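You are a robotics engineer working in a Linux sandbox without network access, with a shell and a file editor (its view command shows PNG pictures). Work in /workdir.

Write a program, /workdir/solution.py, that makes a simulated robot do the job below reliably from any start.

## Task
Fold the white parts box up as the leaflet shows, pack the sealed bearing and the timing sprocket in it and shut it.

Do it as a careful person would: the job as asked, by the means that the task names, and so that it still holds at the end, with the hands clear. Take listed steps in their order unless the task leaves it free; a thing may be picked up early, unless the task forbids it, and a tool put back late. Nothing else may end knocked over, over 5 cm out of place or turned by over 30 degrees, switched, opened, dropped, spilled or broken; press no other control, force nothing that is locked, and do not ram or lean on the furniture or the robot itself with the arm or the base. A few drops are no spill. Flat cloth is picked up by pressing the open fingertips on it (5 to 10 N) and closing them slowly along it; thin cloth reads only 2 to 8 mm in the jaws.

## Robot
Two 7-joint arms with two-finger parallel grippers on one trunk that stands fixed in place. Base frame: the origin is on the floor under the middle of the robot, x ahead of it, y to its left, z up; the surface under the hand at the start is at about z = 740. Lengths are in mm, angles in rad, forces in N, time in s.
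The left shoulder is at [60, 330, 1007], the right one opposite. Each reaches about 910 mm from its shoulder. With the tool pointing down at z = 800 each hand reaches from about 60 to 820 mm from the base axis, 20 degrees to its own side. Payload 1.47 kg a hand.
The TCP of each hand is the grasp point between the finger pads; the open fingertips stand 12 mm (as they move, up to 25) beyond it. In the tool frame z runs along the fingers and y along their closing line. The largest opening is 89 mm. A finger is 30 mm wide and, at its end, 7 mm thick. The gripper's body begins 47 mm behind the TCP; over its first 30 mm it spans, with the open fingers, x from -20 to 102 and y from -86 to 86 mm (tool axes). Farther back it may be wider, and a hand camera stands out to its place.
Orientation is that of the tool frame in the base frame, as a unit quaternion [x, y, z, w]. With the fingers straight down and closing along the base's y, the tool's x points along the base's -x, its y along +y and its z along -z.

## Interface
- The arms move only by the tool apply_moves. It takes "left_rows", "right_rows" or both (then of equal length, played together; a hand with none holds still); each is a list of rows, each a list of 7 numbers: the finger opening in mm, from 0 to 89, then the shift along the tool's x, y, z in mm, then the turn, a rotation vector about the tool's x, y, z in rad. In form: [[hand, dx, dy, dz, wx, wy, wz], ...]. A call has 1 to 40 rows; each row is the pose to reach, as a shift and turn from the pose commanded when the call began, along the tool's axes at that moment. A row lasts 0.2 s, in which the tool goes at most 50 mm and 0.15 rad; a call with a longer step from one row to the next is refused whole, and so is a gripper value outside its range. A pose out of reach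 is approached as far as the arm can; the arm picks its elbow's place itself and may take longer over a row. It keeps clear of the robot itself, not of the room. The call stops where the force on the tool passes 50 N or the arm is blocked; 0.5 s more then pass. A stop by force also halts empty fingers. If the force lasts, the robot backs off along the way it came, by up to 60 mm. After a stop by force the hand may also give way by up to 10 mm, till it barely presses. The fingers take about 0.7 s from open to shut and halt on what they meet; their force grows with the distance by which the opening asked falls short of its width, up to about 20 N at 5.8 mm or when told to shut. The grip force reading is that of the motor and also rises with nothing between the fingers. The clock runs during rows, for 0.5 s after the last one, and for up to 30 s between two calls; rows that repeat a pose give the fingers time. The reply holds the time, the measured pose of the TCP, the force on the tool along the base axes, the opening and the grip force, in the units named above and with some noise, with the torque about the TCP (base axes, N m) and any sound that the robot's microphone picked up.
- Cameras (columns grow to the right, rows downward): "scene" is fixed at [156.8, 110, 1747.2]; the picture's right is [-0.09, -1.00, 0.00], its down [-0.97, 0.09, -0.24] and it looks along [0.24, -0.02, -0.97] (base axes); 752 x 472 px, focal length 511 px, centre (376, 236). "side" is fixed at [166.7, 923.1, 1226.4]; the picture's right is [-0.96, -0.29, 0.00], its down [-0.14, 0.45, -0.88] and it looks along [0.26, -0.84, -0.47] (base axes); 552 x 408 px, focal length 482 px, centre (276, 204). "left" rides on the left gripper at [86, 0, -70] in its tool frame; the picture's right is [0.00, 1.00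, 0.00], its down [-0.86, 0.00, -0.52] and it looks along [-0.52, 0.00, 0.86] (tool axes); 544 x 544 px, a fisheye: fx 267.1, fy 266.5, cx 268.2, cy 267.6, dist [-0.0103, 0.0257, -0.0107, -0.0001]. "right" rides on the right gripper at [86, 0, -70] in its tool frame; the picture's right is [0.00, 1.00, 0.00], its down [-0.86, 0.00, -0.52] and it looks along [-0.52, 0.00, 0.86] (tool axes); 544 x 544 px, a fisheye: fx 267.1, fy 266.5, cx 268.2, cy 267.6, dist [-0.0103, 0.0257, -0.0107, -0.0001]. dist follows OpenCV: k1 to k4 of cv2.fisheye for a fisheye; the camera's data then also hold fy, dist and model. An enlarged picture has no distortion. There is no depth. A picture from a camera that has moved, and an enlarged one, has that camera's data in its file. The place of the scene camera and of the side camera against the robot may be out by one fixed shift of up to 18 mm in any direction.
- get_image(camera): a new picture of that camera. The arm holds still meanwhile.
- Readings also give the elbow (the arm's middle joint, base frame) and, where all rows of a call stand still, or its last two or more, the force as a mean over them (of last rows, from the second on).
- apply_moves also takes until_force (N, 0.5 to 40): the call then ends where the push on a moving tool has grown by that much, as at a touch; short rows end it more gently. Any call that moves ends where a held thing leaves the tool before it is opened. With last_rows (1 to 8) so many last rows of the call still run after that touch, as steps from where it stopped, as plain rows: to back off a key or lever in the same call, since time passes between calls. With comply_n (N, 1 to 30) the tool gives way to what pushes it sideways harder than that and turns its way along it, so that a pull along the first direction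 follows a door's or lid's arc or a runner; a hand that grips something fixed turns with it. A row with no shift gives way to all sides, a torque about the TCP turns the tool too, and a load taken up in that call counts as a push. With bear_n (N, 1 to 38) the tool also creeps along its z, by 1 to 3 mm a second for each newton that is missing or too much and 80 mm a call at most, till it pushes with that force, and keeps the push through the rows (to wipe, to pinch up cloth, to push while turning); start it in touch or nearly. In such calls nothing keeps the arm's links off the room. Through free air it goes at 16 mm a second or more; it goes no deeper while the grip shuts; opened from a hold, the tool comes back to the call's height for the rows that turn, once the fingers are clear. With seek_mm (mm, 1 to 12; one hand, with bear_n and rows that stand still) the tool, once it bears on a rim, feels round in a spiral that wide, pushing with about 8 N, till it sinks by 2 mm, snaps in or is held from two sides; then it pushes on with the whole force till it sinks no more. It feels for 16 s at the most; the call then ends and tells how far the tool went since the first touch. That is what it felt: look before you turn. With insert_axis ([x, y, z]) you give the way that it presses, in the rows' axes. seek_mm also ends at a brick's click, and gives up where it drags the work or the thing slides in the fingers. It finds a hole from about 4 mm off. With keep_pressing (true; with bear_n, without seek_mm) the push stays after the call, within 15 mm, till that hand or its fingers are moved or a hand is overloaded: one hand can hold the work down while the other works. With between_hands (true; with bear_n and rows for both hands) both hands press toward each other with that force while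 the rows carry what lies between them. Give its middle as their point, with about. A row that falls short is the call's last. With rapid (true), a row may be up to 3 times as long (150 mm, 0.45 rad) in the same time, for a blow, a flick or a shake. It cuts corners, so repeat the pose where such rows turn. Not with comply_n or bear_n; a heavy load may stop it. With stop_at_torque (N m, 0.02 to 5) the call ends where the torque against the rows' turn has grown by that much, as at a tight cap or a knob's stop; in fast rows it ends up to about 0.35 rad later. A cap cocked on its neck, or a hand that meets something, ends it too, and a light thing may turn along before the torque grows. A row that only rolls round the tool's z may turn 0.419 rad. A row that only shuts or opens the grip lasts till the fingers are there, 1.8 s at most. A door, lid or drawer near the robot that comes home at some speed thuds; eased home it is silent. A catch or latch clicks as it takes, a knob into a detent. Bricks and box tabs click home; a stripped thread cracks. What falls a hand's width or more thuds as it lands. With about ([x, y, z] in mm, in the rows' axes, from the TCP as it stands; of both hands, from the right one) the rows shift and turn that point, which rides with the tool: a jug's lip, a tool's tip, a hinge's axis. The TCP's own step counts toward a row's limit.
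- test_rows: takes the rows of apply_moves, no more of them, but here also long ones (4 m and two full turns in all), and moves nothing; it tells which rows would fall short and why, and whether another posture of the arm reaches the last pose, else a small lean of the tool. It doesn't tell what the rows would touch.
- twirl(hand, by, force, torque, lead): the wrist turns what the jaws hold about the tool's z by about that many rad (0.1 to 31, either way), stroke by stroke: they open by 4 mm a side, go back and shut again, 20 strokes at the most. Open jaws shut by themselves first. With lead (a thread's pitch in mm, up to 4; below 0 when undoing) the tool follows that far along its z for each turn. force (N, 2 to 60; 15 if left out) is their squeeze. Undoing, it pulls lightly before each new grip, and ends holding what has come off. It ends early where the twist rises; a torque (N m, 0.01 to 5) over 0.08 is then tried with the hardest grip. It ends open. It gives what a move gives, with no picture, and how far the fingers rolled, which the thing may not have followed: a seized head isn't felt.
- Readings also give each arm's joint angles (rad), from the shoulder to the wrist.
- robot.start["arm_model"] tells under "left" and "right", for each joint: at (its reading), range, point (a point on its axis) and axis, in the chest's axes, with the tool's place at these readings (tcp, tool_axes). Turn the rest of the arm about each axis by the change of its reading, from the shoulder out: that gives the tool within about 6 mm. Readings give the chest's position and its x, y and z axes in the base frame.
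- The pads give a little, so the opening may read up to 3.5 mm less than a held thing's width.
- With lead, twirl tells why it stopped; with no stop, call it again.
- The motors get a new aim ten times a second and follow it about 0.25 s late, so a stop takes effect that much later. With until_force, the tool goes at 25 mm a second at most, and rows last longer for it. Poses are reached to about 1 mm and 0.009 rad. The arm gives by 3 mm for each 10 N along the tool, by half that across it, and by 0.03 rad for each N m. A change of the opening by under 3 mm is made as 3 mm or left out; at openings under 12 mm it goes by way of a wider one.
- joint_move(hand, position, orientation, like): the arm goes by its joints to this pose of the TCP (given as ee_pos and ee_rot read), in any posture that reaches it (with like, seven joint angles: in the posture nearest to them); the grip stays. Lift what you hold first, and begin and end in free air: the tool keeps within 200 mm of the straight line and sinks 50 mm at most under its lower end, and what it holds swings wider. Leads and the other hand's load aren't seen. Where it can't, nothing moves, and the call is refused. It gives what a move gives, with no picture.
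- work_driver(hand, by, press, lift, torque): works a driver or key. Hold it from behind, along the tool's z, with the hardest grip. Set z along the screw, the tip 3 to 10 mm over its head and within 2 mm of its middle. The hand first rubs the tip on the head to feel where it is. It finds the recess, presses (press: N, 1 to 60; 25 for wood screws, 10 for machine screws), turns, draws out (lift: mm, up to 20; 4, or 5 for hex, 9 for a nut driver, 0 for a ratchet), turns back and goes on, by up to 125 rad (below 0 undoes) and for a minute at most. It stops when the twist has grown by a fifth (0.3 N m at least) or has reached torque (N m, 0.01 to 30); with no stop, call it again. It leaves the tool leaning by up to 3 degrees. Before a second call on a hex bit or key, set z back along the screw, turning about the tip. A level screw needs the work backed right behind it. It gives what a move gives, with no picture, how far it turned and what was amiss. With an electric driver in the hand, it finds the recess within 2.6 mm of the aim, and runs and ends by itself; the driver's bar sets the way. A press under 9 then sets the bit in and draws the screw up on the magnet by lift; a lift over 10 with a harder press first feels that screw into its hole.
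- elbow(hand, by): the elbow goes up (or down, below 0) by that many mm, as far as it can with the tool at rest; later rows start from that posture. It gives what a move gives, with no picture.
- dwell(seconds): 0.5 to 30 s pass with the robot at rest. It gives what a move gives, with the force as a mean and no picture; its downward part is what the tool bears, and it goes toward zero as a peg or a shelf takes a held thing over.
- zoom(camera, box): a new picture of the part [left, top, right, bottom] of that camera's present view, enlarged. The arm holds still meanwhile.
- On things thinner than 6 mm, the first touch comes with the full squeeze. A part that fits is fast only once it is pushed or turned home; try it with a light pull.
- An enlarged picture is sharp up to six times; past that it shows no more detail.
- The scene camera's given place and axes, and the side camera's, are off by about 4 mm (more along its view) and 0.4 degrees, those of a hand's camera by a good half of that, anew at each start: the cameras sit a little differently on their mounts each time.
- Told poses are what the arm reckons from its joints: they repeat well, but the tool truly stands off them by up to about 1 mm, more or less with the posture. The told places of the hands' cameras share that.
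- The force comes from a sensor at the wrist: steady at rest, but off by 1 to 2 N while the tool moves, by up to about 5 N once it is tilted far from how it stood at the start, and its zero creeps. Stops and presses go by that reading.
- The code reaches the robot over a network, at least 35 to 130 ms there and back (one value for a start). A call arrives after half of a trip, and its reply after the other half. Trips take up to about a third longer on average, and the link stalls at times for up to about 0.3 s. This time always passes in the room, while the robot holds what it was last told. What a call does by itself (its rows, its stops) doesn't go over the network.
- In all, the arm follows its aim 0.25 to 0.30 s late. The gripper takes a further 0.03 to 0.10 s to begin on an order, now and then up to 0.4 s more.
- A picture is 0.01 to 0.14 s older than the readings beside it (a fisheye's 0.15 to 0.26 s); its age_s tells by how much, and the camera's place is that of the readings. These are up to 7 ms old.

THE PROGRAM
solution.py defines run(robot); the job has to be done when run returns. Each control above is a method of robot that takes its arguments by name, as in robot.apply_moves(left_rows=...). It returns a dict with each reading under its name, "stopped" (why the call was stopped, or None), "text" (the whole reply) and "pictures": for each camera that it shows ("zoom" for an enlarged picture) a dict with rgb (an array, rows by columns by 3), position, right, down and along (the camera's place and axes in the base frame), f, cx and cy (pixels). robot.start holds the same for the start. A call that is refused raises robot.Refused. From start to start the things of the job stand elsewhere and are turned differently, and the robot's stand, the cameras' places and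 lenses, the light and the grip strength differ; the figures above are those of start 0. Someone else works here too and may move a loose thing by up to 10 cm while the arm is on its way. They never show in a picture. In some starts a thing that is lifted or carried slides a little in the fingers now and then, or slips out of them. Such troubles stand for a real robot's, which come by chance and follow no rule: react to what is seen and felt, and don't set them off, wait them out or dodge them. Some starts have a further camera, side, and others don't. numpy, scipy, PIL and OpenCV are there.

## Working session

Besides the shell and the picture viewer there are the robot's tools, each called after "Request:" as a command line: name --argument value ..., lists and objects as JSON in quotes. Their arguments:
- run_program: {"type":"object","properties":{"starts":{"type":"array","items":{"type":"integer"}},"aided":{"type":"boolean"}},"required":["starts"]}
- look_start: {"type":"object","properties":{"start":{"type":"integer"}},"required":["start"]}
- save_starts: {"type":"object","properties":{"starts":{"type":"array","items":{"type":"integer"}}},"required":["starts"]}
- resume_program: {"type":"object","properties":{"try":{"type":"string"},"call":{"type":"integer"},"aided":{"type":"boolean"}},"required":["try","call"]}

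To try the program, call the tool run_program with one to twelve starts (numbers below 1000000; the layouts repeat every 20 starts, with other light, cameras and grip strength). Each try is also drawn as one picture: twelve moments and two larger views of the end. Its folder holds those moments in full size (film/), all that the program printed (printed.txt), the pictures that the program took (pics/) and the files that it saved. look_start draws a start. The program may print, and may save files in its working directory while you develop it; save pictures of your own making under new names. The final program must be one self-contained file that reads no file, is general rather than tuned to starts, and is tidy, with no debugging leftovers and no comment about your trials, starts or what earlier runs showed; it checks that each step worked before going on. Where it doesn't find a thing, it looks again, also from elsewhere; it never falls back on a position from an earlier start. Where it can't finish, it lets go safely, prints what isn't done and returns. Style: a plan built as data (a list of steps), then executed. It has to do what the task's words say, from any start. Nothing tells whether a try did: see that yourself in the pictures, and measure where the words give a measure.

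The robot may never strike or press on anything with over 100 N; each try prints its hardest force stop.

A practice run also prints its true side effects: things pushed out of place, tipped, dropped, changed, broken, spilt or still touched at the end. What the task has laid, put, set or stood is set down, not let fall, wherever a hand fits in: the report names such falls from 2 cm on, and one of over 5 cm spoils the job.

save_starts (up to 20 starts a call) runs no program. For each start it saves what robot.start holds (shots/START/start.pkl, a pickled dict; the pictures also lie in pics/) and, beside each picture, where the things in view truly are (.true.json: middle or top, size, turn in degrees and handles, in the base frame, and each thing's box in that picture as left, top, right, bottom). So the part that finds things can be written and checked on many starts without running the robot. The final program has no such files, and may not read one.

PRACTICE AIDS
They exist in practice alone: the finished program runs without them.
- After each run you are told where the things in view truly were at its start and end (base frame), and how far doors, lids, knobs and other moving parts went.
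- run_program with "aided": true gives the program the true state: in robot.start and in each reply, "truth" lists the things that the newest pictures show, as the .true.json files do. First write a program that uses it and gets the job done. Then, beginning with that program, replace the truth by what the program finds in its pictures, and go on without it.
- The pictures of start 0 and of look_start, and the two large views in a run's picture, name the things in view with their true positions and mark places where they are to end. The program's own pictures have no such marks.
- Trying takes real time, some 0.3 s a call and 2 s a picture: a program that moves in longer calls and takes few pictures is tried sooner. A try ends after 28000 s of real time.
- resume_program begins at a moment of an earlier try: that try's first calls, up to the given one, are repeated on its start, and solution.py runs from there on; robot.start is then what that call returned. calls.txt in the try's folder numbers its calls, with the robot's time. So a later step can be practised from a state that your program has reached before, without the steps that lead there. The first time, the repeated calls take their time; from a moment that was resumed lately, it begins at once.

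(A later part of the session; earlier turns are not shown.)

Request:
run_program --starts '[14,2,13,6,9,10,11,12]' --aided true

```text
start 14: the program ran to its end; ended at 994 s after 568 calls; force stops 0; side effects: none; picture: runs/054_start14/film.png
truly, at the start (base frame, mm): white parts box middle [386.0, 69.0, 741.0], turned 8.0 degrees; sealed bearing middle [290.0, -230.0, 749.0], turned -171.0 degrees; white parts box inside top [386.0, 71.0, 743.0], turned 8.0 degrees; timing sprocket middle [499.0, -281.0, 750.0], turned 106.0 degrees; leaflet middle [644.0, 175.0, 873.0], turned -91.0 degrees; white parts box right side middle [497.0, 85.0, 741.0], turned to 0.0 degrees (shut 90.0, open 0.0); white parts box right back ear middle [481.0, 201.0, 741.0], turned to 0.0 degrees (shut 90.0, open 0.0); white parts box back wall middle [370.0, 186.0, 741.0], turned to -0.0 degrees (shut 90.0, open 0.0); white parts box right front ear middle [513.0, -31.0, 741.0], turned to -0.0 degrees (shut 90.0, open 0.0); white parts box front wall middle [402.0, -47.0, 741.0], turned to -0.0 degrees (shut 90.0, open 0.0); white parts box left side middle [275.0, 54.0, 741.0], turned to 0.0 degrees (shut 90.0, open 0.0); white parts box wall top middle [406.0, -75.0, 741.0], turned to -0.0 degrees (shut 90.0, open 0.0); white parts box left back ear middle [259.0, 170.0, 741.0], turned to 0.0 degrees (shut 90.0, open 0.0); white parts box right lid wing middle [455.0, 314.0, 741.0], turned to 0.0 degrees (shut 90.0, open 0.0); white parts box lid middle [354.0, 297.0, 741.0], turned to 0.0 degrees (shut 90.0, open 0.0); white parts box inner wall middle [410.0, -103.0, 741.0], turned to 0.0 degrees (shut 90.0, open 0.0)
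truly, at the end (base frame, mm): white parts box middle [354.0, -99.0, 741.0], turned 1.0 degrees; white parts box inside top [354.0, -98.0, 743.0], turned 1.0 degrees; white parts box wall top middle [355.0, -188.0, 793.0], turned to 88.8 degrees (shut 90.0, open 0.0); white parts box front wall middle [355.0, -191.0, 767.0], turned to 89.4 degrees (shut 90.0, open 0.0); white parts box inner wall middle [355.0, -184.0, 768.0], turned to 90.4 degrees (shut 90.0, open 0.0); white parts box lid flap middle [355.0, -180.0, 768.0], turned to 86.4 degrees (shut 90.0, open 0.0); white parts box right front ear middle [413.0, -187.0, 767.0], turned to 89.6 degrees (shut 90.0, open 0.0); white parts box lid middle [354.0, -92.0, 791.0], turned to 93.4 degrees (shut 90.0, open 0.0); white parts box left lid wing middle [274.0, -96.0, 771.0], turned to 96.3 degrees (shut 90.0, open 0.0); white parts box left side middle [267.0, -101.0, 767.0], turned to 89.4 degrees (shut 90.0, open 0.0); white parts box right lid wing middle [433.0, -94.0, 771.0], turned to 97.5 degrees (shut 90.0, open 0.0); white parts box right side middle [441.0, -98.0, 767.0], turned to 89.4 degrees (shut 90.0, open 0.0); white parts box back wall middle [352.0, -7.0, 767.0], turned to 87.6 degrees (shut 90.0, open 0.0); white parts box right back ear middle [411.0, -10.0, 767.0], turned to 89.5 degrees (shut 90.0, open 0.0); leaflet middle [644.0, 175.0, 873.0], turned -91.0 degrees
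truly, parts that move: white parts box right side turns from 90 (shut) to 0 (open) degrees: 0 at the start, 0 to 144.3 on the way, 89.4 at the end; white parts box right back ear turns from 90 (shut) to 0 (open) degrees: 0 at the start, -22.6 to 170.3 on the way, 89.5 at the end; white parts box back wall turns from 90 (shut) to 0 (open) degrees: -0 at the start, -0.1 to 90.4 on the way, 87.6 at the end; white parts box right front ear turns from 90 (shut) to 0 (open) degrees: -0 at the start, -22.7 to 172 on the way, 89.6 at the end; white parts box front wall turns from 90 (shut) to 0 (open) degrees: -0 at the start, -0 to 90.7 on the way, 89.4 at the end; white parts box left side turns from 90 (shut) to 0 (open) degrees: 0 at the start, 0 to 145.2 on the way, 89.4 at the end; white parts box wall top turns from 90 (shut) to 0 (open) degrees: -0 at the start, -0 to 98.2 on the way, 88.8 at the end; white parts box left back ear turns from 90 (shut) to 0 (open) degrees: 0 at the start, -25.2 to 171.4 on the way, 89.5 at the end
TROUBLE move the bearing out of the way : the jaws did not get the bearing
The box is folded, packed and shut.

start 2: the program ran to its end; ended at 965 s after 533 calls; force stops 0; side effects: none; picture: runs/054_start2/film.png
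truly, at the start (base frame, mm): white parts box middle [522.0, -58.0, 741.0], turned 9.0 degrees; sealed bearing middle [656.0, -306.0, 749.0], turned 4.0 degrees; white parts box inside top [522.0, -56.0, 743.0], turned 9.0 degrees; timing sprocket middle [668.0, -232.0, 750.0], turned -91.0 degrees; white parts box back wall middle [503.0, 58.0, 741.0], turned to -0.0 degrees (shut 90.0, open 0.0); white parts box lid middle [485.0, 169.0, 741.0], turned to 0.0 degrees (shut 90.0, open 0.0); white parts box right back ear middle [614.0, 76.0, 741.0], turned to 0.0 degrees (shut 90.0, open 0.0); white parts box right lid wing middle [585.0, 188.0, 741.0], turned to 0.0 degrees (shut 90.0, open 0.0); white parts box left back ear middle [393.0, 40.0, 741.0], turned to 0.0 degrees (shut 90.0, open 0.0); white parts box left lid wing middle [384.0, 156.0, 741.0], turned to 0.0 degrees (shut 90.0, open 0.0); white parts box right side middle [633.0, -40.0, 741.0], turned to 0.0 degrees (shut 90.0, open 0.0); white parts box left side middle [411.0, -76.0, 741.0], turned to 0.0 degrees (shut 90.0, open 0.0); white parts box lid flap middle [468.0, 275.0, 741.0], turned to 0.0 degrees (shut 90.0, open 0.0); white parts box front wall middle [541.0, -173.0, 741.0], turned to -0.0 degrees (shut 90.0, open 0.0); white parts box left front ear middle [430.0, -192.0, 741.0], turned to -0.0 degrees (shut 90.0, open 0.0); white parts box right front ear middle [651.0, -156.0, 741.0], turned to -0.0 degrees (shut 90.0, open 0.0)
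truly, at the end (base frame, mm): white parts box middle [511.0, -96.0, 741.0], turned 1.0 degrees; white parts box inside top [511.0, -94.0, 743.0], turned 1.0 degrees; white parts box wall top middle [513.0, -185.0, 793.0], turned to 90.3 degrees (shut 90.0, open 0.0); white parts box front wall middle [513.0, -188.0, 767.0], turned to 89.4 degrees (shut 90.0, open 0.0); white parts box lid flap middle [512.0, -176.0, 769.0], turned to 86.5 degrees (shut 90.0, open 0.0); white parts box inner wall middle [512.0, -181.0, 767.0], turned to 88.9 degrees (shut 90.0, open 0.0); white parts box lid middle [511.0, -89.0, 791.0], turned to 93.3 degrees (shut 90.0, open 0.0); white parts box left lid wing middle [431.0, -93.0, 771.0], turned to 97.2 degrees (shut 90.0, open 0.0); white parts box left side middle [424.0, -98.0, 767.0], turned to 89.4 degrees (shut 90.0, open 0.0); white parts box right lid wing middle [590.0, -91.0, 771.0], turned to 97.8 degrees (shut 90.0, open 0.0); white parts box right side middle [598.0, -95.0, 767.0], turned to 89.4 degrees (shut 90.0, open 0.0); white parts box back wall middle [510.0, -3.0, 767.0], turned to 87.6 degrees (shut 90.0, open 0.0)
truly, parts that move: white parts box back wall turns from 90 (shut) to 0 (open) degrees: -0 at the start, -0 to 90.3 on the way, 87.6 at the end; white parts box lid turns from 90 (shut) to 0 (open) degrees: 0 at the start, 0 to 93.3 on the way, 93.3 at the end; white parts box right back ear turns from 90 (shut) to 0 (open) degrees: 0 at the start, -21.4 to 170 on the way, 89.5 at the end; white parts box right lid wing turns from 90 (shut) to 0 (open) degrees: 0 at the start, 0 to 172 on the way, 97.8 at the end; white parts box left back ear turns from 90 (shut) to 0 (open) degrees: 0 at the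 start, -25.4 to 171.2 on the way, 89.5 at the end; white parts box left lid wing turns from 90 (shut) to 0 (open) degrees: 0 at the start, 0 to 171.9 on the way, 97.2 at the end; white parts box right side turns from 90 (shut) to 0 (open) degrees: 0 at the start, 0 to 143.9 on the way, 89.4 at the end; white parts box left side turns from 90 (shut) to 0 (open) degrees: 0 at the start, 0 to 145.3 on the way, 89.4 at the end
The box is folded, packed and shut.

start 13: the program ran to its end; ended at 1003 s after 556 calls; force stops 0; side effects: none; picture: runs/054_start13/film.png
truly, at the start (base frame, mm): white parts box middle [535.0, 61.0, 741.0], turned -21.0 degrees; sealed bearing middle [541.0, -216.0, 749.0], turned -160.0 degrees; white parts box inside top [536.0, 63.0, 743.0], turned -21.0 degrees; timing sprocket middle [730.0, -181.0, 750.0], turned -112.0 degrees; white parts box left back ear middle [471.0, 210.0, 741.0], turned to 0.0 degrees (shut 90.0, open 0.0); white parts box left side middle [430.0, 101.0, 741.0], turned to 0.0 degrees (shut 90.0, open 0.0); white parts box back wall middle [576.0, 171.0, 741.0], turned to -0.0 degrees (shut 90.0, open 0.0); white parts box left lid wing middle [522.0, 315.0, 741.0], turned to 0.0 degrees (shut 90.0, open 0.0); white parts box inner wall middle [473.0, -102.0, 741.0], turned to 0.0 degrees (shut 90.0, open 0.0); white parts box left front ear middle [389.0, -9.0, 741.0], turned to -0.0 degrees (shut 90.0, open 0.0); white parts box wall top middle [483.0, -76.0, 741.0], turned to -0.0 degrees (shut 90.0, open 0.0); white parts box front wall middle [494.0, -49.0, 741.0], turned to -0.0 degrees (shut 90.0, open 0.0); white parts box lid middle [616.0, 276.0, 741.0], turned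 to 0.0 degrees (shut 90.0, open 0.0); white parts box right front ear middle [598.0, -88.0, 741.0], turned to -0.0 degrees (shut 90.0, open 0.0); white parts box right back ear middle [681.0, 131.0, 741.0], turned to 0.0 degrees (shut 90.0, open 0.0); white parts box right side middle [640.0, 22.0, 741.0], turned to 0.0 degrees (shut 90.0, open 0.0)
truly, at the end (base frame, mm): white parts box middle [509.0, -90.0, 741.0], turned 0.0 degrees; sealed bearing middle [472.0, -92.0, 752.0], turned -101.0 degrees; white parts box inside top [509.0, -89.0, 743.0], turned 0.0 degrees; timing sprocket middle [730.0, -181.0, 750.0], turned -112.0 degrees; white parts box lid flap middle [509.0, 45.0, 961.0], turned to 59.3 degrees (shut 90.0, open 0.0); white parts box wall top middle [509.0, -179.0, 793.0], turned to 89.6 degrees (shut 90.0, open 0.0); white parts box left lid wing middle [430.0, 31.0, 868.0], turned to 97.7 degrees (shut 90.0, open 0.0); white parts box lid middle [509.0, 50.0, 862.0], turned to 39.3 degrees (shut 90.0, open 0.0); white parts box left front ear middle [451.0, -179.0, 767.0], turned to 89.6 degrees (shut 90.0, open 0.0); white parts box front wall middle [509.0, -182.0, 767.0], turned to 89.4 degrees (shut 90.0, open 0.0); white parts box inner wall middle [509.0, -175.0, 767.0], turned to 89.6 degrees (shut 90.0, open 0.0); white parts box left side middle [422.0, -90.0, 767.0], turned to 89.2 degrees (shut 90.0, open 0.0); white parts box right front ear middle [567.0, -179.0, 767.0], turned to 89.6 degrees (shut 90.0, open 0.0); white parts box right lid wing middle [589.0, 31.0, 868.0], turned to 98.3 degrees (shut 90.0, open 0.0); white parts box right side middle [596.0, -91.0, 767.0], turned to 89.2 degrees (shut 90.0, open 0.0);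 white parts box left back ear middle [451.0, -2.0, 767.0], turned to 89.9 degrees (shut 90.0, open 0.0)
truly, parts that move: white parts box left back ear turns from 90 (shut) to 0 (open) degrees: 0 at the start, -21.8 to 170.8 on the way, 89.9 at the end; white parts box left side turns from 90 (shut) to 0 (open) degrees: 0 at the start, 0 to 144 on the way, 89.2 at the end; white parts box back wall turns from 90 (shut) to 0 (open) degrees: -0 at the start, -0.2 to 90.5 on the way, 43 at the end; white parts box left lid wing turns from 90 (shut) to 0 (open) degrees: 0 at the start, 0 to 171.4 on the way, 97.7 at the end; white parts box inner wall turns from 90 (shut) to 0 (open) degrees: 0 at the start, 0 to 108.8 on the way, 89.6 at the end; white parts box left front ear turns from 90 (shut) to 0 (open) degrees: -0 at the start, -21.9 to 170.8 on the way, 89.6 at the end; white parts box wall top turns from 90 (shut) to 0 (open) degrees: -0 at the start, -0 to 98.1 on the way, 89.6 at the end; white parts box front wall turns from 90 (shut) to 0 (open) degrees: -0 at the start, -0 to 90.8 on the way, 89.4 at the end
TROUBLE pack the sprocket : a move was cut short (out of reach)
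TROUBLE pack the sprocket : the sprocket cannot be found
TROUBLE pack the sprocket : the sprocket cannot be found
TROUBLE pack the sprocket : the sprocket cannot be found
Could not pack the sprocket: the sprocket cannot be found.
Not done: pack the sprocket; shut the lid

start 6: the program ran to its end; ended at 1067 s after 622 calls; force stops 0; side effects: none; picture: runs/054_start6/film.png
truly, at the start (base frame, mm): white parts box middle [498.0, 159.0, 741.0], turned 5.0 degrees; sealed bearing middle [505.0, -143.0, 749.0], turned 167.0 degrees; white parts box inside top [498.0, 161.0, 743.0], turned 5.0 degrees; timing sprocket middle [593.0, -74.0, 750.0], turned -31.0 degrees; white parts box left side middle [386.0, 149.0, 741.0], turned to 0.0 degrees (shut 90.0, open 0.0); white parts box left back ear middle [376.0, 266.0, 741.0], turned to 0.0 degrees (shut 90.0, open 0.0); white parts box back wall middle [488.0, 276.0, 741.0], turned to -0.0 degrees (shut 90.0, open 0.0); white parts box left front ear middle [397.0, 32.0, 741.0], turned to -0.0 degrees (shut 90.0, open 0.0); white parts box front wall middle [508.0, 42.0, 741.0], turned to -0.0 degrees (shut 90.0, open 0.0); white parts box right side middle [610.0, 169.0, 741.0], turned to 0.0 degrees (shut 90.0, open 0.0); white parts box wall top middle [511.0, 13.0, 741.0], turned to -0.0 degrees (shut 90.0, open 0.0); white parts box right back ear middle [600.0, 285.0, 741.0], turned to 0.0 degrees (shut 90.0, open 0.0); white parts box left lid wing middle [376.0, 382.0, 741.0], turned to 0.0 degrees (shut 90.0, open 0.0); white parts box lid middle [478.0, 387.0, 741.0], turned to 0.0 degrees (shut 90.0, open 0.0); white parts box inner wall middle [513.0, -15.0, 741.0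], turned to 0.0 degrees (shut 90.0, open 0.0); white parts box right front ear middle [620.0, 52.0, 741.0], turned to -0.0 degrees (shut 90.0, open 0.0)
truly, at the end (base frame, mm): white parts box inside top [451.0, -95.0, 743.0], turned 1.0 degrees; white parts box wall top middle [453.0, -185.0, 793.0], turned to 88.8 degrees (shut 90.0, open 0.0); white parts box front wall middle [453.0, -188.0, 767.0], turned to 89.4 degrees (shut 90.0, open 0.0); white parts box lid flap middle [452.0, -177.0, 769.0], turned to 86.6 degrees (shut 90.0, open 0.0); white parts box inner wall middle [452.0, -181.0, 768.0], turned to 90.4 degrees (shut 90.0, open 0.0); white parts box lid middle [451.0, -90.0, 791.0], turned to 93.2 degrees (shut 90.0, open 0.0); white parts box left lid wing middle [371.0, -94.0, 771.0], turned to 96.2 degrees (shut 90.0, open 0.0); white parts box left side middle [364.0, -98.0, 767.0], turned to 89.4 degrees (shut 90.0, open 0.0); white parts box right lid wing middle [530.0, -91.0, 771.0], turned to 97.5 degrees (shut 90.0, open 0.0); white parts box right side middle [538.0, -95.0, 767.0], turned to 89.4 degrees (shut 90.0, open 0.0); white parts box back wall middle [449.0, -4.0, 767.0], turned to 87.6 degrees (shut 90.0, open 0.0)
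truly, parts that move: white parts box left side turns from 90 (shut) to 0 (open) degrees: 0 at the start, 0 to 144.8 on the way, 89.4 at the end; white parts box left back ear turns from 90 (shut) to 0 (open) degrees: 0 at the start, -24.1 to 170.9 on the way, 89.5 at the end; white parts box back wall turns from 90 (shut) to 0 (open) degrees: -0 at the start, -1.6 to 90.3 on the way, 87.6 at the end; white parts box left front ear turns from 90 (shut) to 0 (open) degrees: -0 at the start, -24.1 to 170.8 on the way, 89.6 at the end; white parts box front wall turns from 90 (shut) to 0 (open) degrees: -0 at the start, -0 to 90.8 on the way, 89.4 at the end; white parts box right side turns from 90 (shut) to 0 (open) degrees: 0 at the start, 0 to 143.4 on the way, 89.4 at the end; white parts box wall top turns from 90 (shut) to 0 (open) degrees: -0 at the start, -0 to 97.8 on the way, 88.8 at the end; white parts box right back ear turns from 90 (shut) to 0 (open) degrees: 0 at the start, -20.1 to 171.3 on the way, 89.5 at the end
TROUBLE move the bearing out of the way : the jaws did not get the bearing
The box is folded, packed and shut.

start 9: the program ran to its end; ended at 1019 s after 552 calls; force stops 0; side effects: none; picture: runs/054_start9/film.png
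truly, at the start (base frame, mm): white parts box middle [423.0, 107.0, 741.0], turned 28.0 degrees; sealed bearing middle [372.0, -219.0, 749.0], turned -23.0 degrees; white parts box inside top [422.0, 109.0, 743.0], turned 28.0 degrees; timing sprocket middle [550.0, -269.0, 750.0], turned 38.0 degrees; white parts box right front ear middle [577.0, 57.0, 741.0], turned to -0.0 degrees (shut 90.0, open 0.0); white parts box right side middle [521.0, 160.0, 741.0], turned to -0.0 degrees (shut 90.0, open 0.0); white parts box front wall middle [478.0, 4.0, 741.0], turned to -0.0 degrees (shut 90.0, open 0.0); white parts box wall top middle [492.0, -22.0, 741.0], turned to -0.0 degrees (shut 90.0, open 0.0); white parts box inner wall middle [505.0, -47.0, 741.0], turned to -0.0 degrees (shut 90.0, open 0.0); white parts box right back ear middle [466.0, 263.0, 741.0], turned to 0.0 degrees (shut 90.0, open 0.0); leaflet middle [804.0, 167.0, 873.0], turned -77.0 degrees; white parts box back wall middle [367.0, 210.0, 741.0], turned to -0.0 degrees (shut 90.0, open 0.0); white parts box left front ear middle [380.0, -50.0, 741.0], turned to -0.0 degrees (shut 90.0, open 0.0); white parts box left side middle [324.0, 54.0, 741.0], turned to 0.0 degrees (shut 90.0, open 0.0); white parts box left back ear middle [269.0, 157.0, 741.0], turned to 0.0 degrees (shut 90.0, open 0.0); white parts box right lid wing middle [402.0, 360.0, 741.0], turned to 0.0 degrees (shut 90.0, open 0.0)
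truly, at the end (base frame, mm): white parts box middle [452.0, -95.0, 741.0], turned 2.0 degrees; white parts box inside top [451.0, -93.0, 743.0], turned 2.0 degrees; white parts box wall top middle [454.0, -184.0, 793.0], turned to 89.3 degrees (shut 90.0, open 0.0); white parts box front wall middle [454.0, -187.0, 767.0], turned to 89.4 degrees (shut 90.0, open 0.0); white parts box lid flap middle [454.0, -175.0, 769.0], turned to 86.4 degrees (shut 90.0, open 0.0); white parts box inner wall middle [454.0, -180.0, 767.0], turned to 89.9 degrees (shut 90.0, open 0.0); white parts box lid middle [451.0, -88.0, 791.0], turned to 93.3 degrees (shut 90.0, open 0.0); white parts box left lid wing middle [372.0, -93.0, 771.0], turned to 96.7 degrees (shut 90.0, open 0.0); white parts box left side middle [365.0, -97.0, 767.0], turned to 89.4 degrees (shut 90.0, open 0.0); white parts box right lid wing middle [531.0, -89.0, 771.0], turned to 97.8 degrees (shut 90.0, open 0.0); white parts box right side middle [538.0, -93.0, 767.0], turned to 89.4 degrees (shut 90.0, open 0.0); white parts box back wall middle [449.0, -2.0, 767.0], turned to 87.6 degrees (shut 90.0, open 0.0)
truly, parts that move: white parts box right front ear turns from 90 (shut) to 0 (open) degrees: -0 at the start, -20.8 to 170.8 on the way, 89.6 at the end; white parts box right side turns from 90 (shut) to 0 (open) degrees: -0 at the start, -0 to 143.7 on the way, 89.4 at the end; white parts box front wall turns from 90 (shut) to 0 (open) degrees: -0 at the start, -0 to 90.7 on the way, 89.4 at the end; white parts box wall top turns from 90 (shut) to 0 (open) degrees: -0 at the start, -0 to 98.2 on the way, 89.3 at the end; white parts box inner wall turns from 90 (shut) to 0 (open) degrees: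 -0 at the start, -0 to 109.4 on the way, 89.9 at the end; white parts box right back ear turns from 90 (shut) to 0 (open) degrees: 0 at the start, -20.8 to 172 on the way, 89.5 at the end; white parts box back wall turns from 90 (shut) to 0 (open) degrees: -0 at the start, -0.1 to 90.4 on the way, 87.6 at the end; white parts box left front ear turns from 90 (shut) to 0 (open) degrees: -0 at the start, -26.3 to 169.9 on the way, 89.6 at the end
TROUBLE move the bearing out of the way : the jaws did not get the bearing
The box is folded, packed and shut.

start 10: the program ran to its end; ended at 1027 s after 559 calls; force stops 0; side effects: none; picture: runs/054_start10/film.png
truly, at the start (base frame, mm): white parts box middle [578.0, -23.0, 741.0], turned 21.0 degrees; sealed bearing middle [474.0, -251.0, 749.0], turned -131.0 degrees; white parts box inside top [577.0, -21.0, 743.0], turned 21.0 degrees; timing sprocket middle [670.0, -269.0, 750.0], turned -104.0 degrees; white parts box left lid wing middle [400.0, 158.0, 741.0], turned to 0.0 degrees (shut 90.0, open 0.0); white parts box left back ear middle [432.0, 47.0, 741.0], turned to 0.0 degrees (shut 90.0, open 0.0); white parts box lid middle [496.0, 192.0, 741.0], turned to 0.0 degrees (shut 90.0, open 0.0); white parts box back wall middle [536.0, 87.0, 741.0], turned to -0.0 degrees (shut 90.0, open 0.0); white parts box lid flap middle [458.0, 292.0, 741.0], turned to 0.0 degrees (shut 90.0, open 0.0); white parts box right lid wing middle [590.0, 231.0, 741.0], turned to 0.0 degrees (shut 90.0, open 0.0); white parts box left side middle [473.0, -63.0, 741.0], turned to 0.0 degrees (shut 90.0, open 0.0); white parts box right back ear middle [641.0, 126.0, 741.0], turned to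 0.0 degrees (shut 90.0, open 0.0); white parts box left front ear middle [515.0, -172.0, 741.0], turned to -0.0 degrees (shut 90.0, open 0.0); white parts box right side middle [683.0, 17.0, 741.0], turned to 0.0 degrees (shut 90.0, open 0.0); white parts box inner wall middle [640.0, -186.0, 741.0], turned to 0.0 degrees (shut 90.0, open 0.0); white parts box wall top middle [630.0, -159.0, 741.0], turned to -0.0 degrees (shut 90.0, open 0.0)
truly, at the end (base frame, mm): white parts box inside top [478.0, -94.0, 743.0], turned 1.0 degrees; white parts box wall top middle [480.0, -185.0, 793.0], turned to 89.5 degrees (shut 90.0, open 0.0); white parts box front wall middle [480.0, -188.0, 767.0], turned to 89.4 degrees (shut 90.0, open 0.0); white parts box lid flap middle [480.0, -176.0, 769.0], turned to 86.5 degrees (shut 90.0, open 0.0); white parts box inner wall middle [480.0, -181.0, 767.0], turned to 89.7 degrees (shut 90.0, open 0.0); white parts box lid middle [478.0, -89.0, 791.0], turned to 93.3 degrees (shut 90.0, open 0.0); white parts box left lid wing middle [398.0, -94.0, 771.0], turned to 97.5 degrees (shut 90.0, open 0.0); white parts box left side middle [391.0, -98.0, 767.0], turned to 89.4 degrees (shut 90.0, open 0.0); white parts box right lid wing middle [557.0, -90.0, 771.0], turned to 98.0 degrees (shut 90.0, open 0.0); white parts box right side middle [565.0, -94.0, 767.0], turned to 89.4 degrees (shut 90.0, open 0.0); white parts box back wall middle [476.0, -4.0, 767.0], turned to 87.6 degrees (shut 90.0, open 0.0)
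truly, parts that move: white parts box left lid wing turns from 90 (shut) to 0 (open) degrees: 0 at the start, 0 to 172 on the way, 97.5 at the end; white parts box left back ear turns from 90 (shut) to 0 (open) degrees: 0 at the start, -23 to 170.8 on the way, 89.5 at the end; white parts box lid turns from 90 (shut) to 0 (open) degrees: 0 at the start, -0.7 to 93.3 on the way, 93.3 at the end; white parts box back wall turns from 90 (shut) to 0 (open) degrees: -0 at the start, -1.6 to 90.4 on the way, 87.6 at the end; white parts box lid flap turns from 90 (shut) to 0 (open) degrees: 0 at the start, 0 to 112.5 on the way, 86.5 at the end; white parts box right lid wing turns from 90 (shut) to 0 (open) degrees: 0 at the start, 0 to 172 on the way, 98 at the end; white parts box left side turns from 90 (shut) to 0 (open) degrees: 0 at the start, 0 to 144.4 on the way, 89.4 at the end; white parts box right back ear turns from 90 (shut) to 0 (open) degrees: 0 at the start, -20.1 to 171.7 on the way, 89.5 at the end
The box is folded, packed and shut.

start 11: the program ran to its end; ended at 1035 s after 587 calls; force stops 0; side effects: none; picture: runs/054_start11/film.png
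truly, at the start (base frame, mm): white parts box middle [494.0, 223.0, 741.0], turned 9.0 degrees; sealed bearing middle [436.0, -96.0, 749.0], turned 75.0 degrees; white parts box inside top [493.0, 224.0, 743.0], turned 9.0 degrees; timing sprocket middle [531.0, -137.0, 750.0], turned -98.0 degrees; white parts box back wall middle [476.0, 339.0, 741.0], turned to -0.0 degrees (shut 90.0, open 0.0); white parts box right back ear middle [586.0, 355.0, 741.0], turned to 0.0 degrees (shut 90.0, open 0.0); white parts box left back ear middle [365.0, 321.0, 741.0], turned to 0.0 degrees (shut 90.0, open 0.0); white parts box lid middle [458.0, 449.0, 741.0], turned to 0.0 degrees (shut 90.0, open 0.0); white parts box right side middle [604.0, 240.0, 741.0], turned to 0.0 degrees (shut 90.0, open 0.0); white parts box left side middle [383.0, 206.0, 741.0], turned to 0.0 degrees (shut 90.0, open 0.0); white parts box right lid wing middle [559.0, 468.0, 741.0], turned to 0.0 degrees (shut 90.0, open 0.0); white parts box left lid wing middle [357.0, 437.0, 741.0], turned to 0.0 degrees (shut 90.0, open 0.0); white parts box front wall middle [512.0, 107.0, 741.0], turned to -0.0 degrees (shut 90.0, open 0.0); white parts box lid flap middle [442.0, 556.0, 741.0], turned to 0.0 degrees (shut 90.0, open 0.0); white parts box right front ear middle [622.0, 124.0, 741.0], turned to -0.0 degrees (shut 90.0, open 0.0); white parts box wall top middle [516.0, 78.0, 741.0], turned to -0.0 degrees (shut 90.0, open 0.0)
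truly, at the end (base frame, mm): white parts box middle [474.0, -95.0, 741.0], turned 1.0 degrees; white parts box inside top [474.0, -94.0, 743.0], turned 1.0 degrees; white parts box wall top middle [476.0, -184.0, 793.0], turned to 89.4 degrees (shut 90.0, open 0.0); white parts box front wall middle [476.0, -187.0, 767.0], turned to 89.4 degrees (shut 90.0, open 0.0); white parts box lid flap middle [476.0, -176.0, 769.0], turned to 86.6 degrees (shut 90.0, open 0.0); white parts box inner wall middle [476.0, -180.0, 767.0], turned to 89.8 degrees (shut 90.0, open 0.0); white parts box lid middle [474.0, -88.0, 791.0], turned to 93.2 degrees (shut 90.0, open 0.0); white parts box left lid wing middle [394.0, -93.0, 771.0], turned to 96.4 degrees (shut 90.0, open 0.0); white parts box left side middle [388.0, -97.0, 767.0], turned to 89.4 degrees (shut 90.0, open 0.0); white parts box right lid wing middle [554.0, -90.0, 771.0], turned to 97.5 degrees (shut 90.0, open 0.0); white parts box right side middle [561.0, -94.0, 767.0], turned to 89.4 degrees (shut 90.0, open 0.0); white parts box back wall middle [473.0, -3.0, 767.0], turned to 87.6 degrees (shut 90.0, open 0.0)
truly, parts that move: white parts box back wall turns from 90 (shut) to 0 (open) degrees: -0 at the start, -0.1 to 89.9 on the way, 87.6 at the end; white parts box right back ear turns from 90 (shut) to 0 (open) degrees: 0 at the start, -18.7 to 172 on the way, 89.5 at the end; white parts box left back ear turns from 90 (shut) to 0 (open) degrees: 0 at the start, -24.7 to 170.6 on the way, 89.4 at the end; white parts box lid turns from 90 (shut) to 0 (open) degrees: 0 at the start, 0 to 93.2 on the way, 93.2 at the end; white parts box right side turns from 90 (shut) to 0 (open) degrees: 0 at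 the start, 0 to 142.9 on the way, 89.4 at the end; white parts box left side turns from 90 (shut) to 0 (open) degrees: 0 at the start, 0 to 145.1 on the way, 89.4 at the end; white parts box right lid wing turns from 90 (shut) to 0 (open) degrees: 0 at the start, 0 to 172 on the way, 97.5 at the end; white parts box left lid wing turns from 90 (shut) to 0 (open) degrees: 0 at the start, 0 to 170.4 on the way, 96.4 at the end
The box is folded, packed and shut.

start 12: the program ran to its end; ended at 1007 s after 571 calls; force stops 0; side effects: none; picture: runs/054_start12/film.png
truly, at the start (base frame, mm): white parts box middle [514.0, 125.0, 741.0], turned -18.0 degrees; sealed bearing middle [635.0, -197.0, 749.0], turned -134.0 degrees; white parts box inside top [514.0, 126.0, 743.0], turned -18.0 degrees; timing sprocket middle [471.0, -218.0, 750.0], turned 19.0 degrees; white parts box left side middle [407.0, 160.0, 741.0], turned to 0.0 degrees (shut 90.0, open 0.0); white parts box inner wall middle [459.0, -41.0, 741.0], turned to 0.0 degrees (shut 90.0, open 0.0); white parts box left back ear middle [444.0, 271.0, 741.0], turned to 0.0 degrees (shut 90.0, open 0.0); white parts box wall top middle [468.0, -14.0, 741.0], turned to -0.0 degrees (shut 90.0, open 0.0); white parts box back wall middle [550.0, 236.0, 741.0], turned to -0.0 degrees (shut 90.0, open 0.0); white parts box front wall middle [477.0, 13.0, 741.0], turned to -0.0 degrees (shut 90.0, open 0.0); white parts box left front ear middle [370.0, 48.0, 741.0], turned to -0.0 degrees (shut 90.0, open 0.0); white parts box right front ear middle [583.0, -22.0, 741.0], turned to -0.0 degrees (shut 90.0, open 0.0); white parts box left lid wing middle [490.0, 377.0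, 741.0], turned to 0.0 degrees (shut 90.0, open 0.0); white parts box right side middle [620.0, 89.0, 741.0], turned to 0.0 degrees (shut 90.0, open 0.0); white parts box lid middle [586.0, 342.0, 741.0], turned to 0.0 degrees (shut 90.0, open 0.0); white parts box right back ear middle [657.0, 200.0, 741.0], turned to 0.0 degrees (shut 90.0, open 0.0)
truly, at the end (base frame, mm): white parts box inside top [510.0, -92.0, 743.0], turned 1.0 degrees; white parts box wall top middle [512.0, -183.0, 793.0], turned to 89.8 degrees (shut 90.0, open 0.0); white parts box front wall middle [512.0, -186.0, 767.0], turned to 89.4 degrees (shut 90.0, open 0.0); white parts box lid flap middle [511.0, -174.0, 769.0], turned to 86.5 degrees (shut 90.0, open 0.0); white parts box inner wall middle [512.0, -179.0, 767.0], turned to 89.4 degrees (shut 90.0, open 0.0); white parts box lid middle [510.0, -87.0, 791.0], turned to 93.2 degrees (shut 90.0, open 0.0); white parts box left lid wing middle [430.0, -91.0, 771.0], turned to 95.5 degrees (shut 90.0, open 0.0); white parts box left side middle [424.0, -95.0, 767.0], turned to 89.4 degrees (shut 90.0, open 0.0); white parts box right lid wing middle [590.0, -89.0, 771.0], turned to 97.3 degrees (shut 90.0, open 0.0); white parts box right side middle [597.0, -93.0, 767.0], turned to 89.4 degrees (shut 90.0, open 0.0); white parts box back wall middle [509.0, -1.0, 767.0], turned to 87.6 degrees (shut 90.0, open 0.0)
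truly, parts that move: white parts box left side turns from 90 (shut) to 0 (open) degrees: 0 at the start, 0 to 145.2 on the way, 89.4 at the end; white parts box inner wall turns from 90 (shut) to 0 (open) degrees: 0 at the start, 0 to 109 on the way, 89.4 at the end; white parts box left back ear turns from 90 (shut) to 0 (open) degrees: 0 at the start, -25.1 to 170.5 on the way, 89.5 at the end; white parts box wall top turns from 90 (shut) to 0 (open) degrees: -0 at the start, -0 to 98.2 on the way, 89.8 at the end; white parts box back wall turns from 90 (shut) to 0 (open) degrees: -0 at the start, -0.1 to 90.4 on the way, 87.6 at the end; white parts box front wall turns from 90 (shut) to 0 (open) degrees: -0 at the start, -0 to 90.7 on the way, 89.4 at the end; white parts box left front ear turns from 90 (shut) to 0 (open) degrees: -0 at the start, -25.2 to 171.2 on the way, 89.6 at the end; white parts box right front ear turns from 90 (shut) to 0 (open) degrees: -0 at the start, -21.8 to 170.8 on the way, 89.6 at the end
The box is folded, packed and shut.
```

```bash
cd /workdir; ls; ls runs | tail -30; wc -l dev/*.py; cat dev/mk; cat dev/lg
```

```text
dev
pics
runs
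shots
solution.py
start0
tab.py
v
049_start7
050_start0
050_start1
050_start13
050_start14
050_start2
050_start8
051_start13
051_start14
051_start2
051_start8
052_start13
052_start14
052_start2
052_start5
052_start8
053_start13
053_start14
053_start2
053_start3
053_start4
053_start5
054_start10
054_start11
054_start12
054_start13
054_start14
054_start2
054_start6
054_start9
  245 dev/core.py
  110 dev/dbg.py
  270 dev/eyes.py
  564 dev/job.py
  101 dev/lib.py
   48 dev/mock.py
  122 dev/model.py
   19 dev/mont.py
  144 dev/ops.py
   11 dev/rect.py
   19 dev/tr.py
   24 dev/tt.py
   38 dev/vlib.py
 1715 total
#!/usr/bin/env python3
# mk [-r RUNDIR 'step words'] [NAME=value ...]
import sys,glob,os,pickle,base64
os.chdir('/workdir/dev'); a=sys.argv[1:]; pre='USE_TRUTH=False\nPEEKS=False\n'
if a and a[0]=='-r':
    st=pickle.load(open(f'/workdir/runs/{a[1]}/state.pkl','rb'))
    k=[x for x in st if a[2] in x][0]; pre+='RESUME=%r\n'%base64.b64encode(pickle.dumps((k,st[k]))).decode(); print(a[1],k,'call',st[k][0]); a=a[3:]
extra=[x for x in a if x.endswith('.py')]
pre+=''.join(x+'\n' for x in a if x not in extra)
open('../solution.py','w').write(''.join(open(f).read() for f in ('core.py','model.py','eyes.py','ops.py','job.py'))+'\n'+pre+''.join(open(f).read() for f in ['dbg.py']+extra))
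#!/bin/bash
# lg RUN 'from' 'to'
sed -n "/== $2/,/== $3/p" /workdir/runs/$1/log.txt | sed -E 's/Ef-[=?][0-9]+ Ef\+[=?][0-9]+ Eb-[=?][0-9]+ Eb\+[=?][0-9]+ //; s/S-[=?][0-9]+ S\+[=?][0-9]+ //; s/ +/ /g; s/\[ /[/g' | cut -c1-${4:-170}
```

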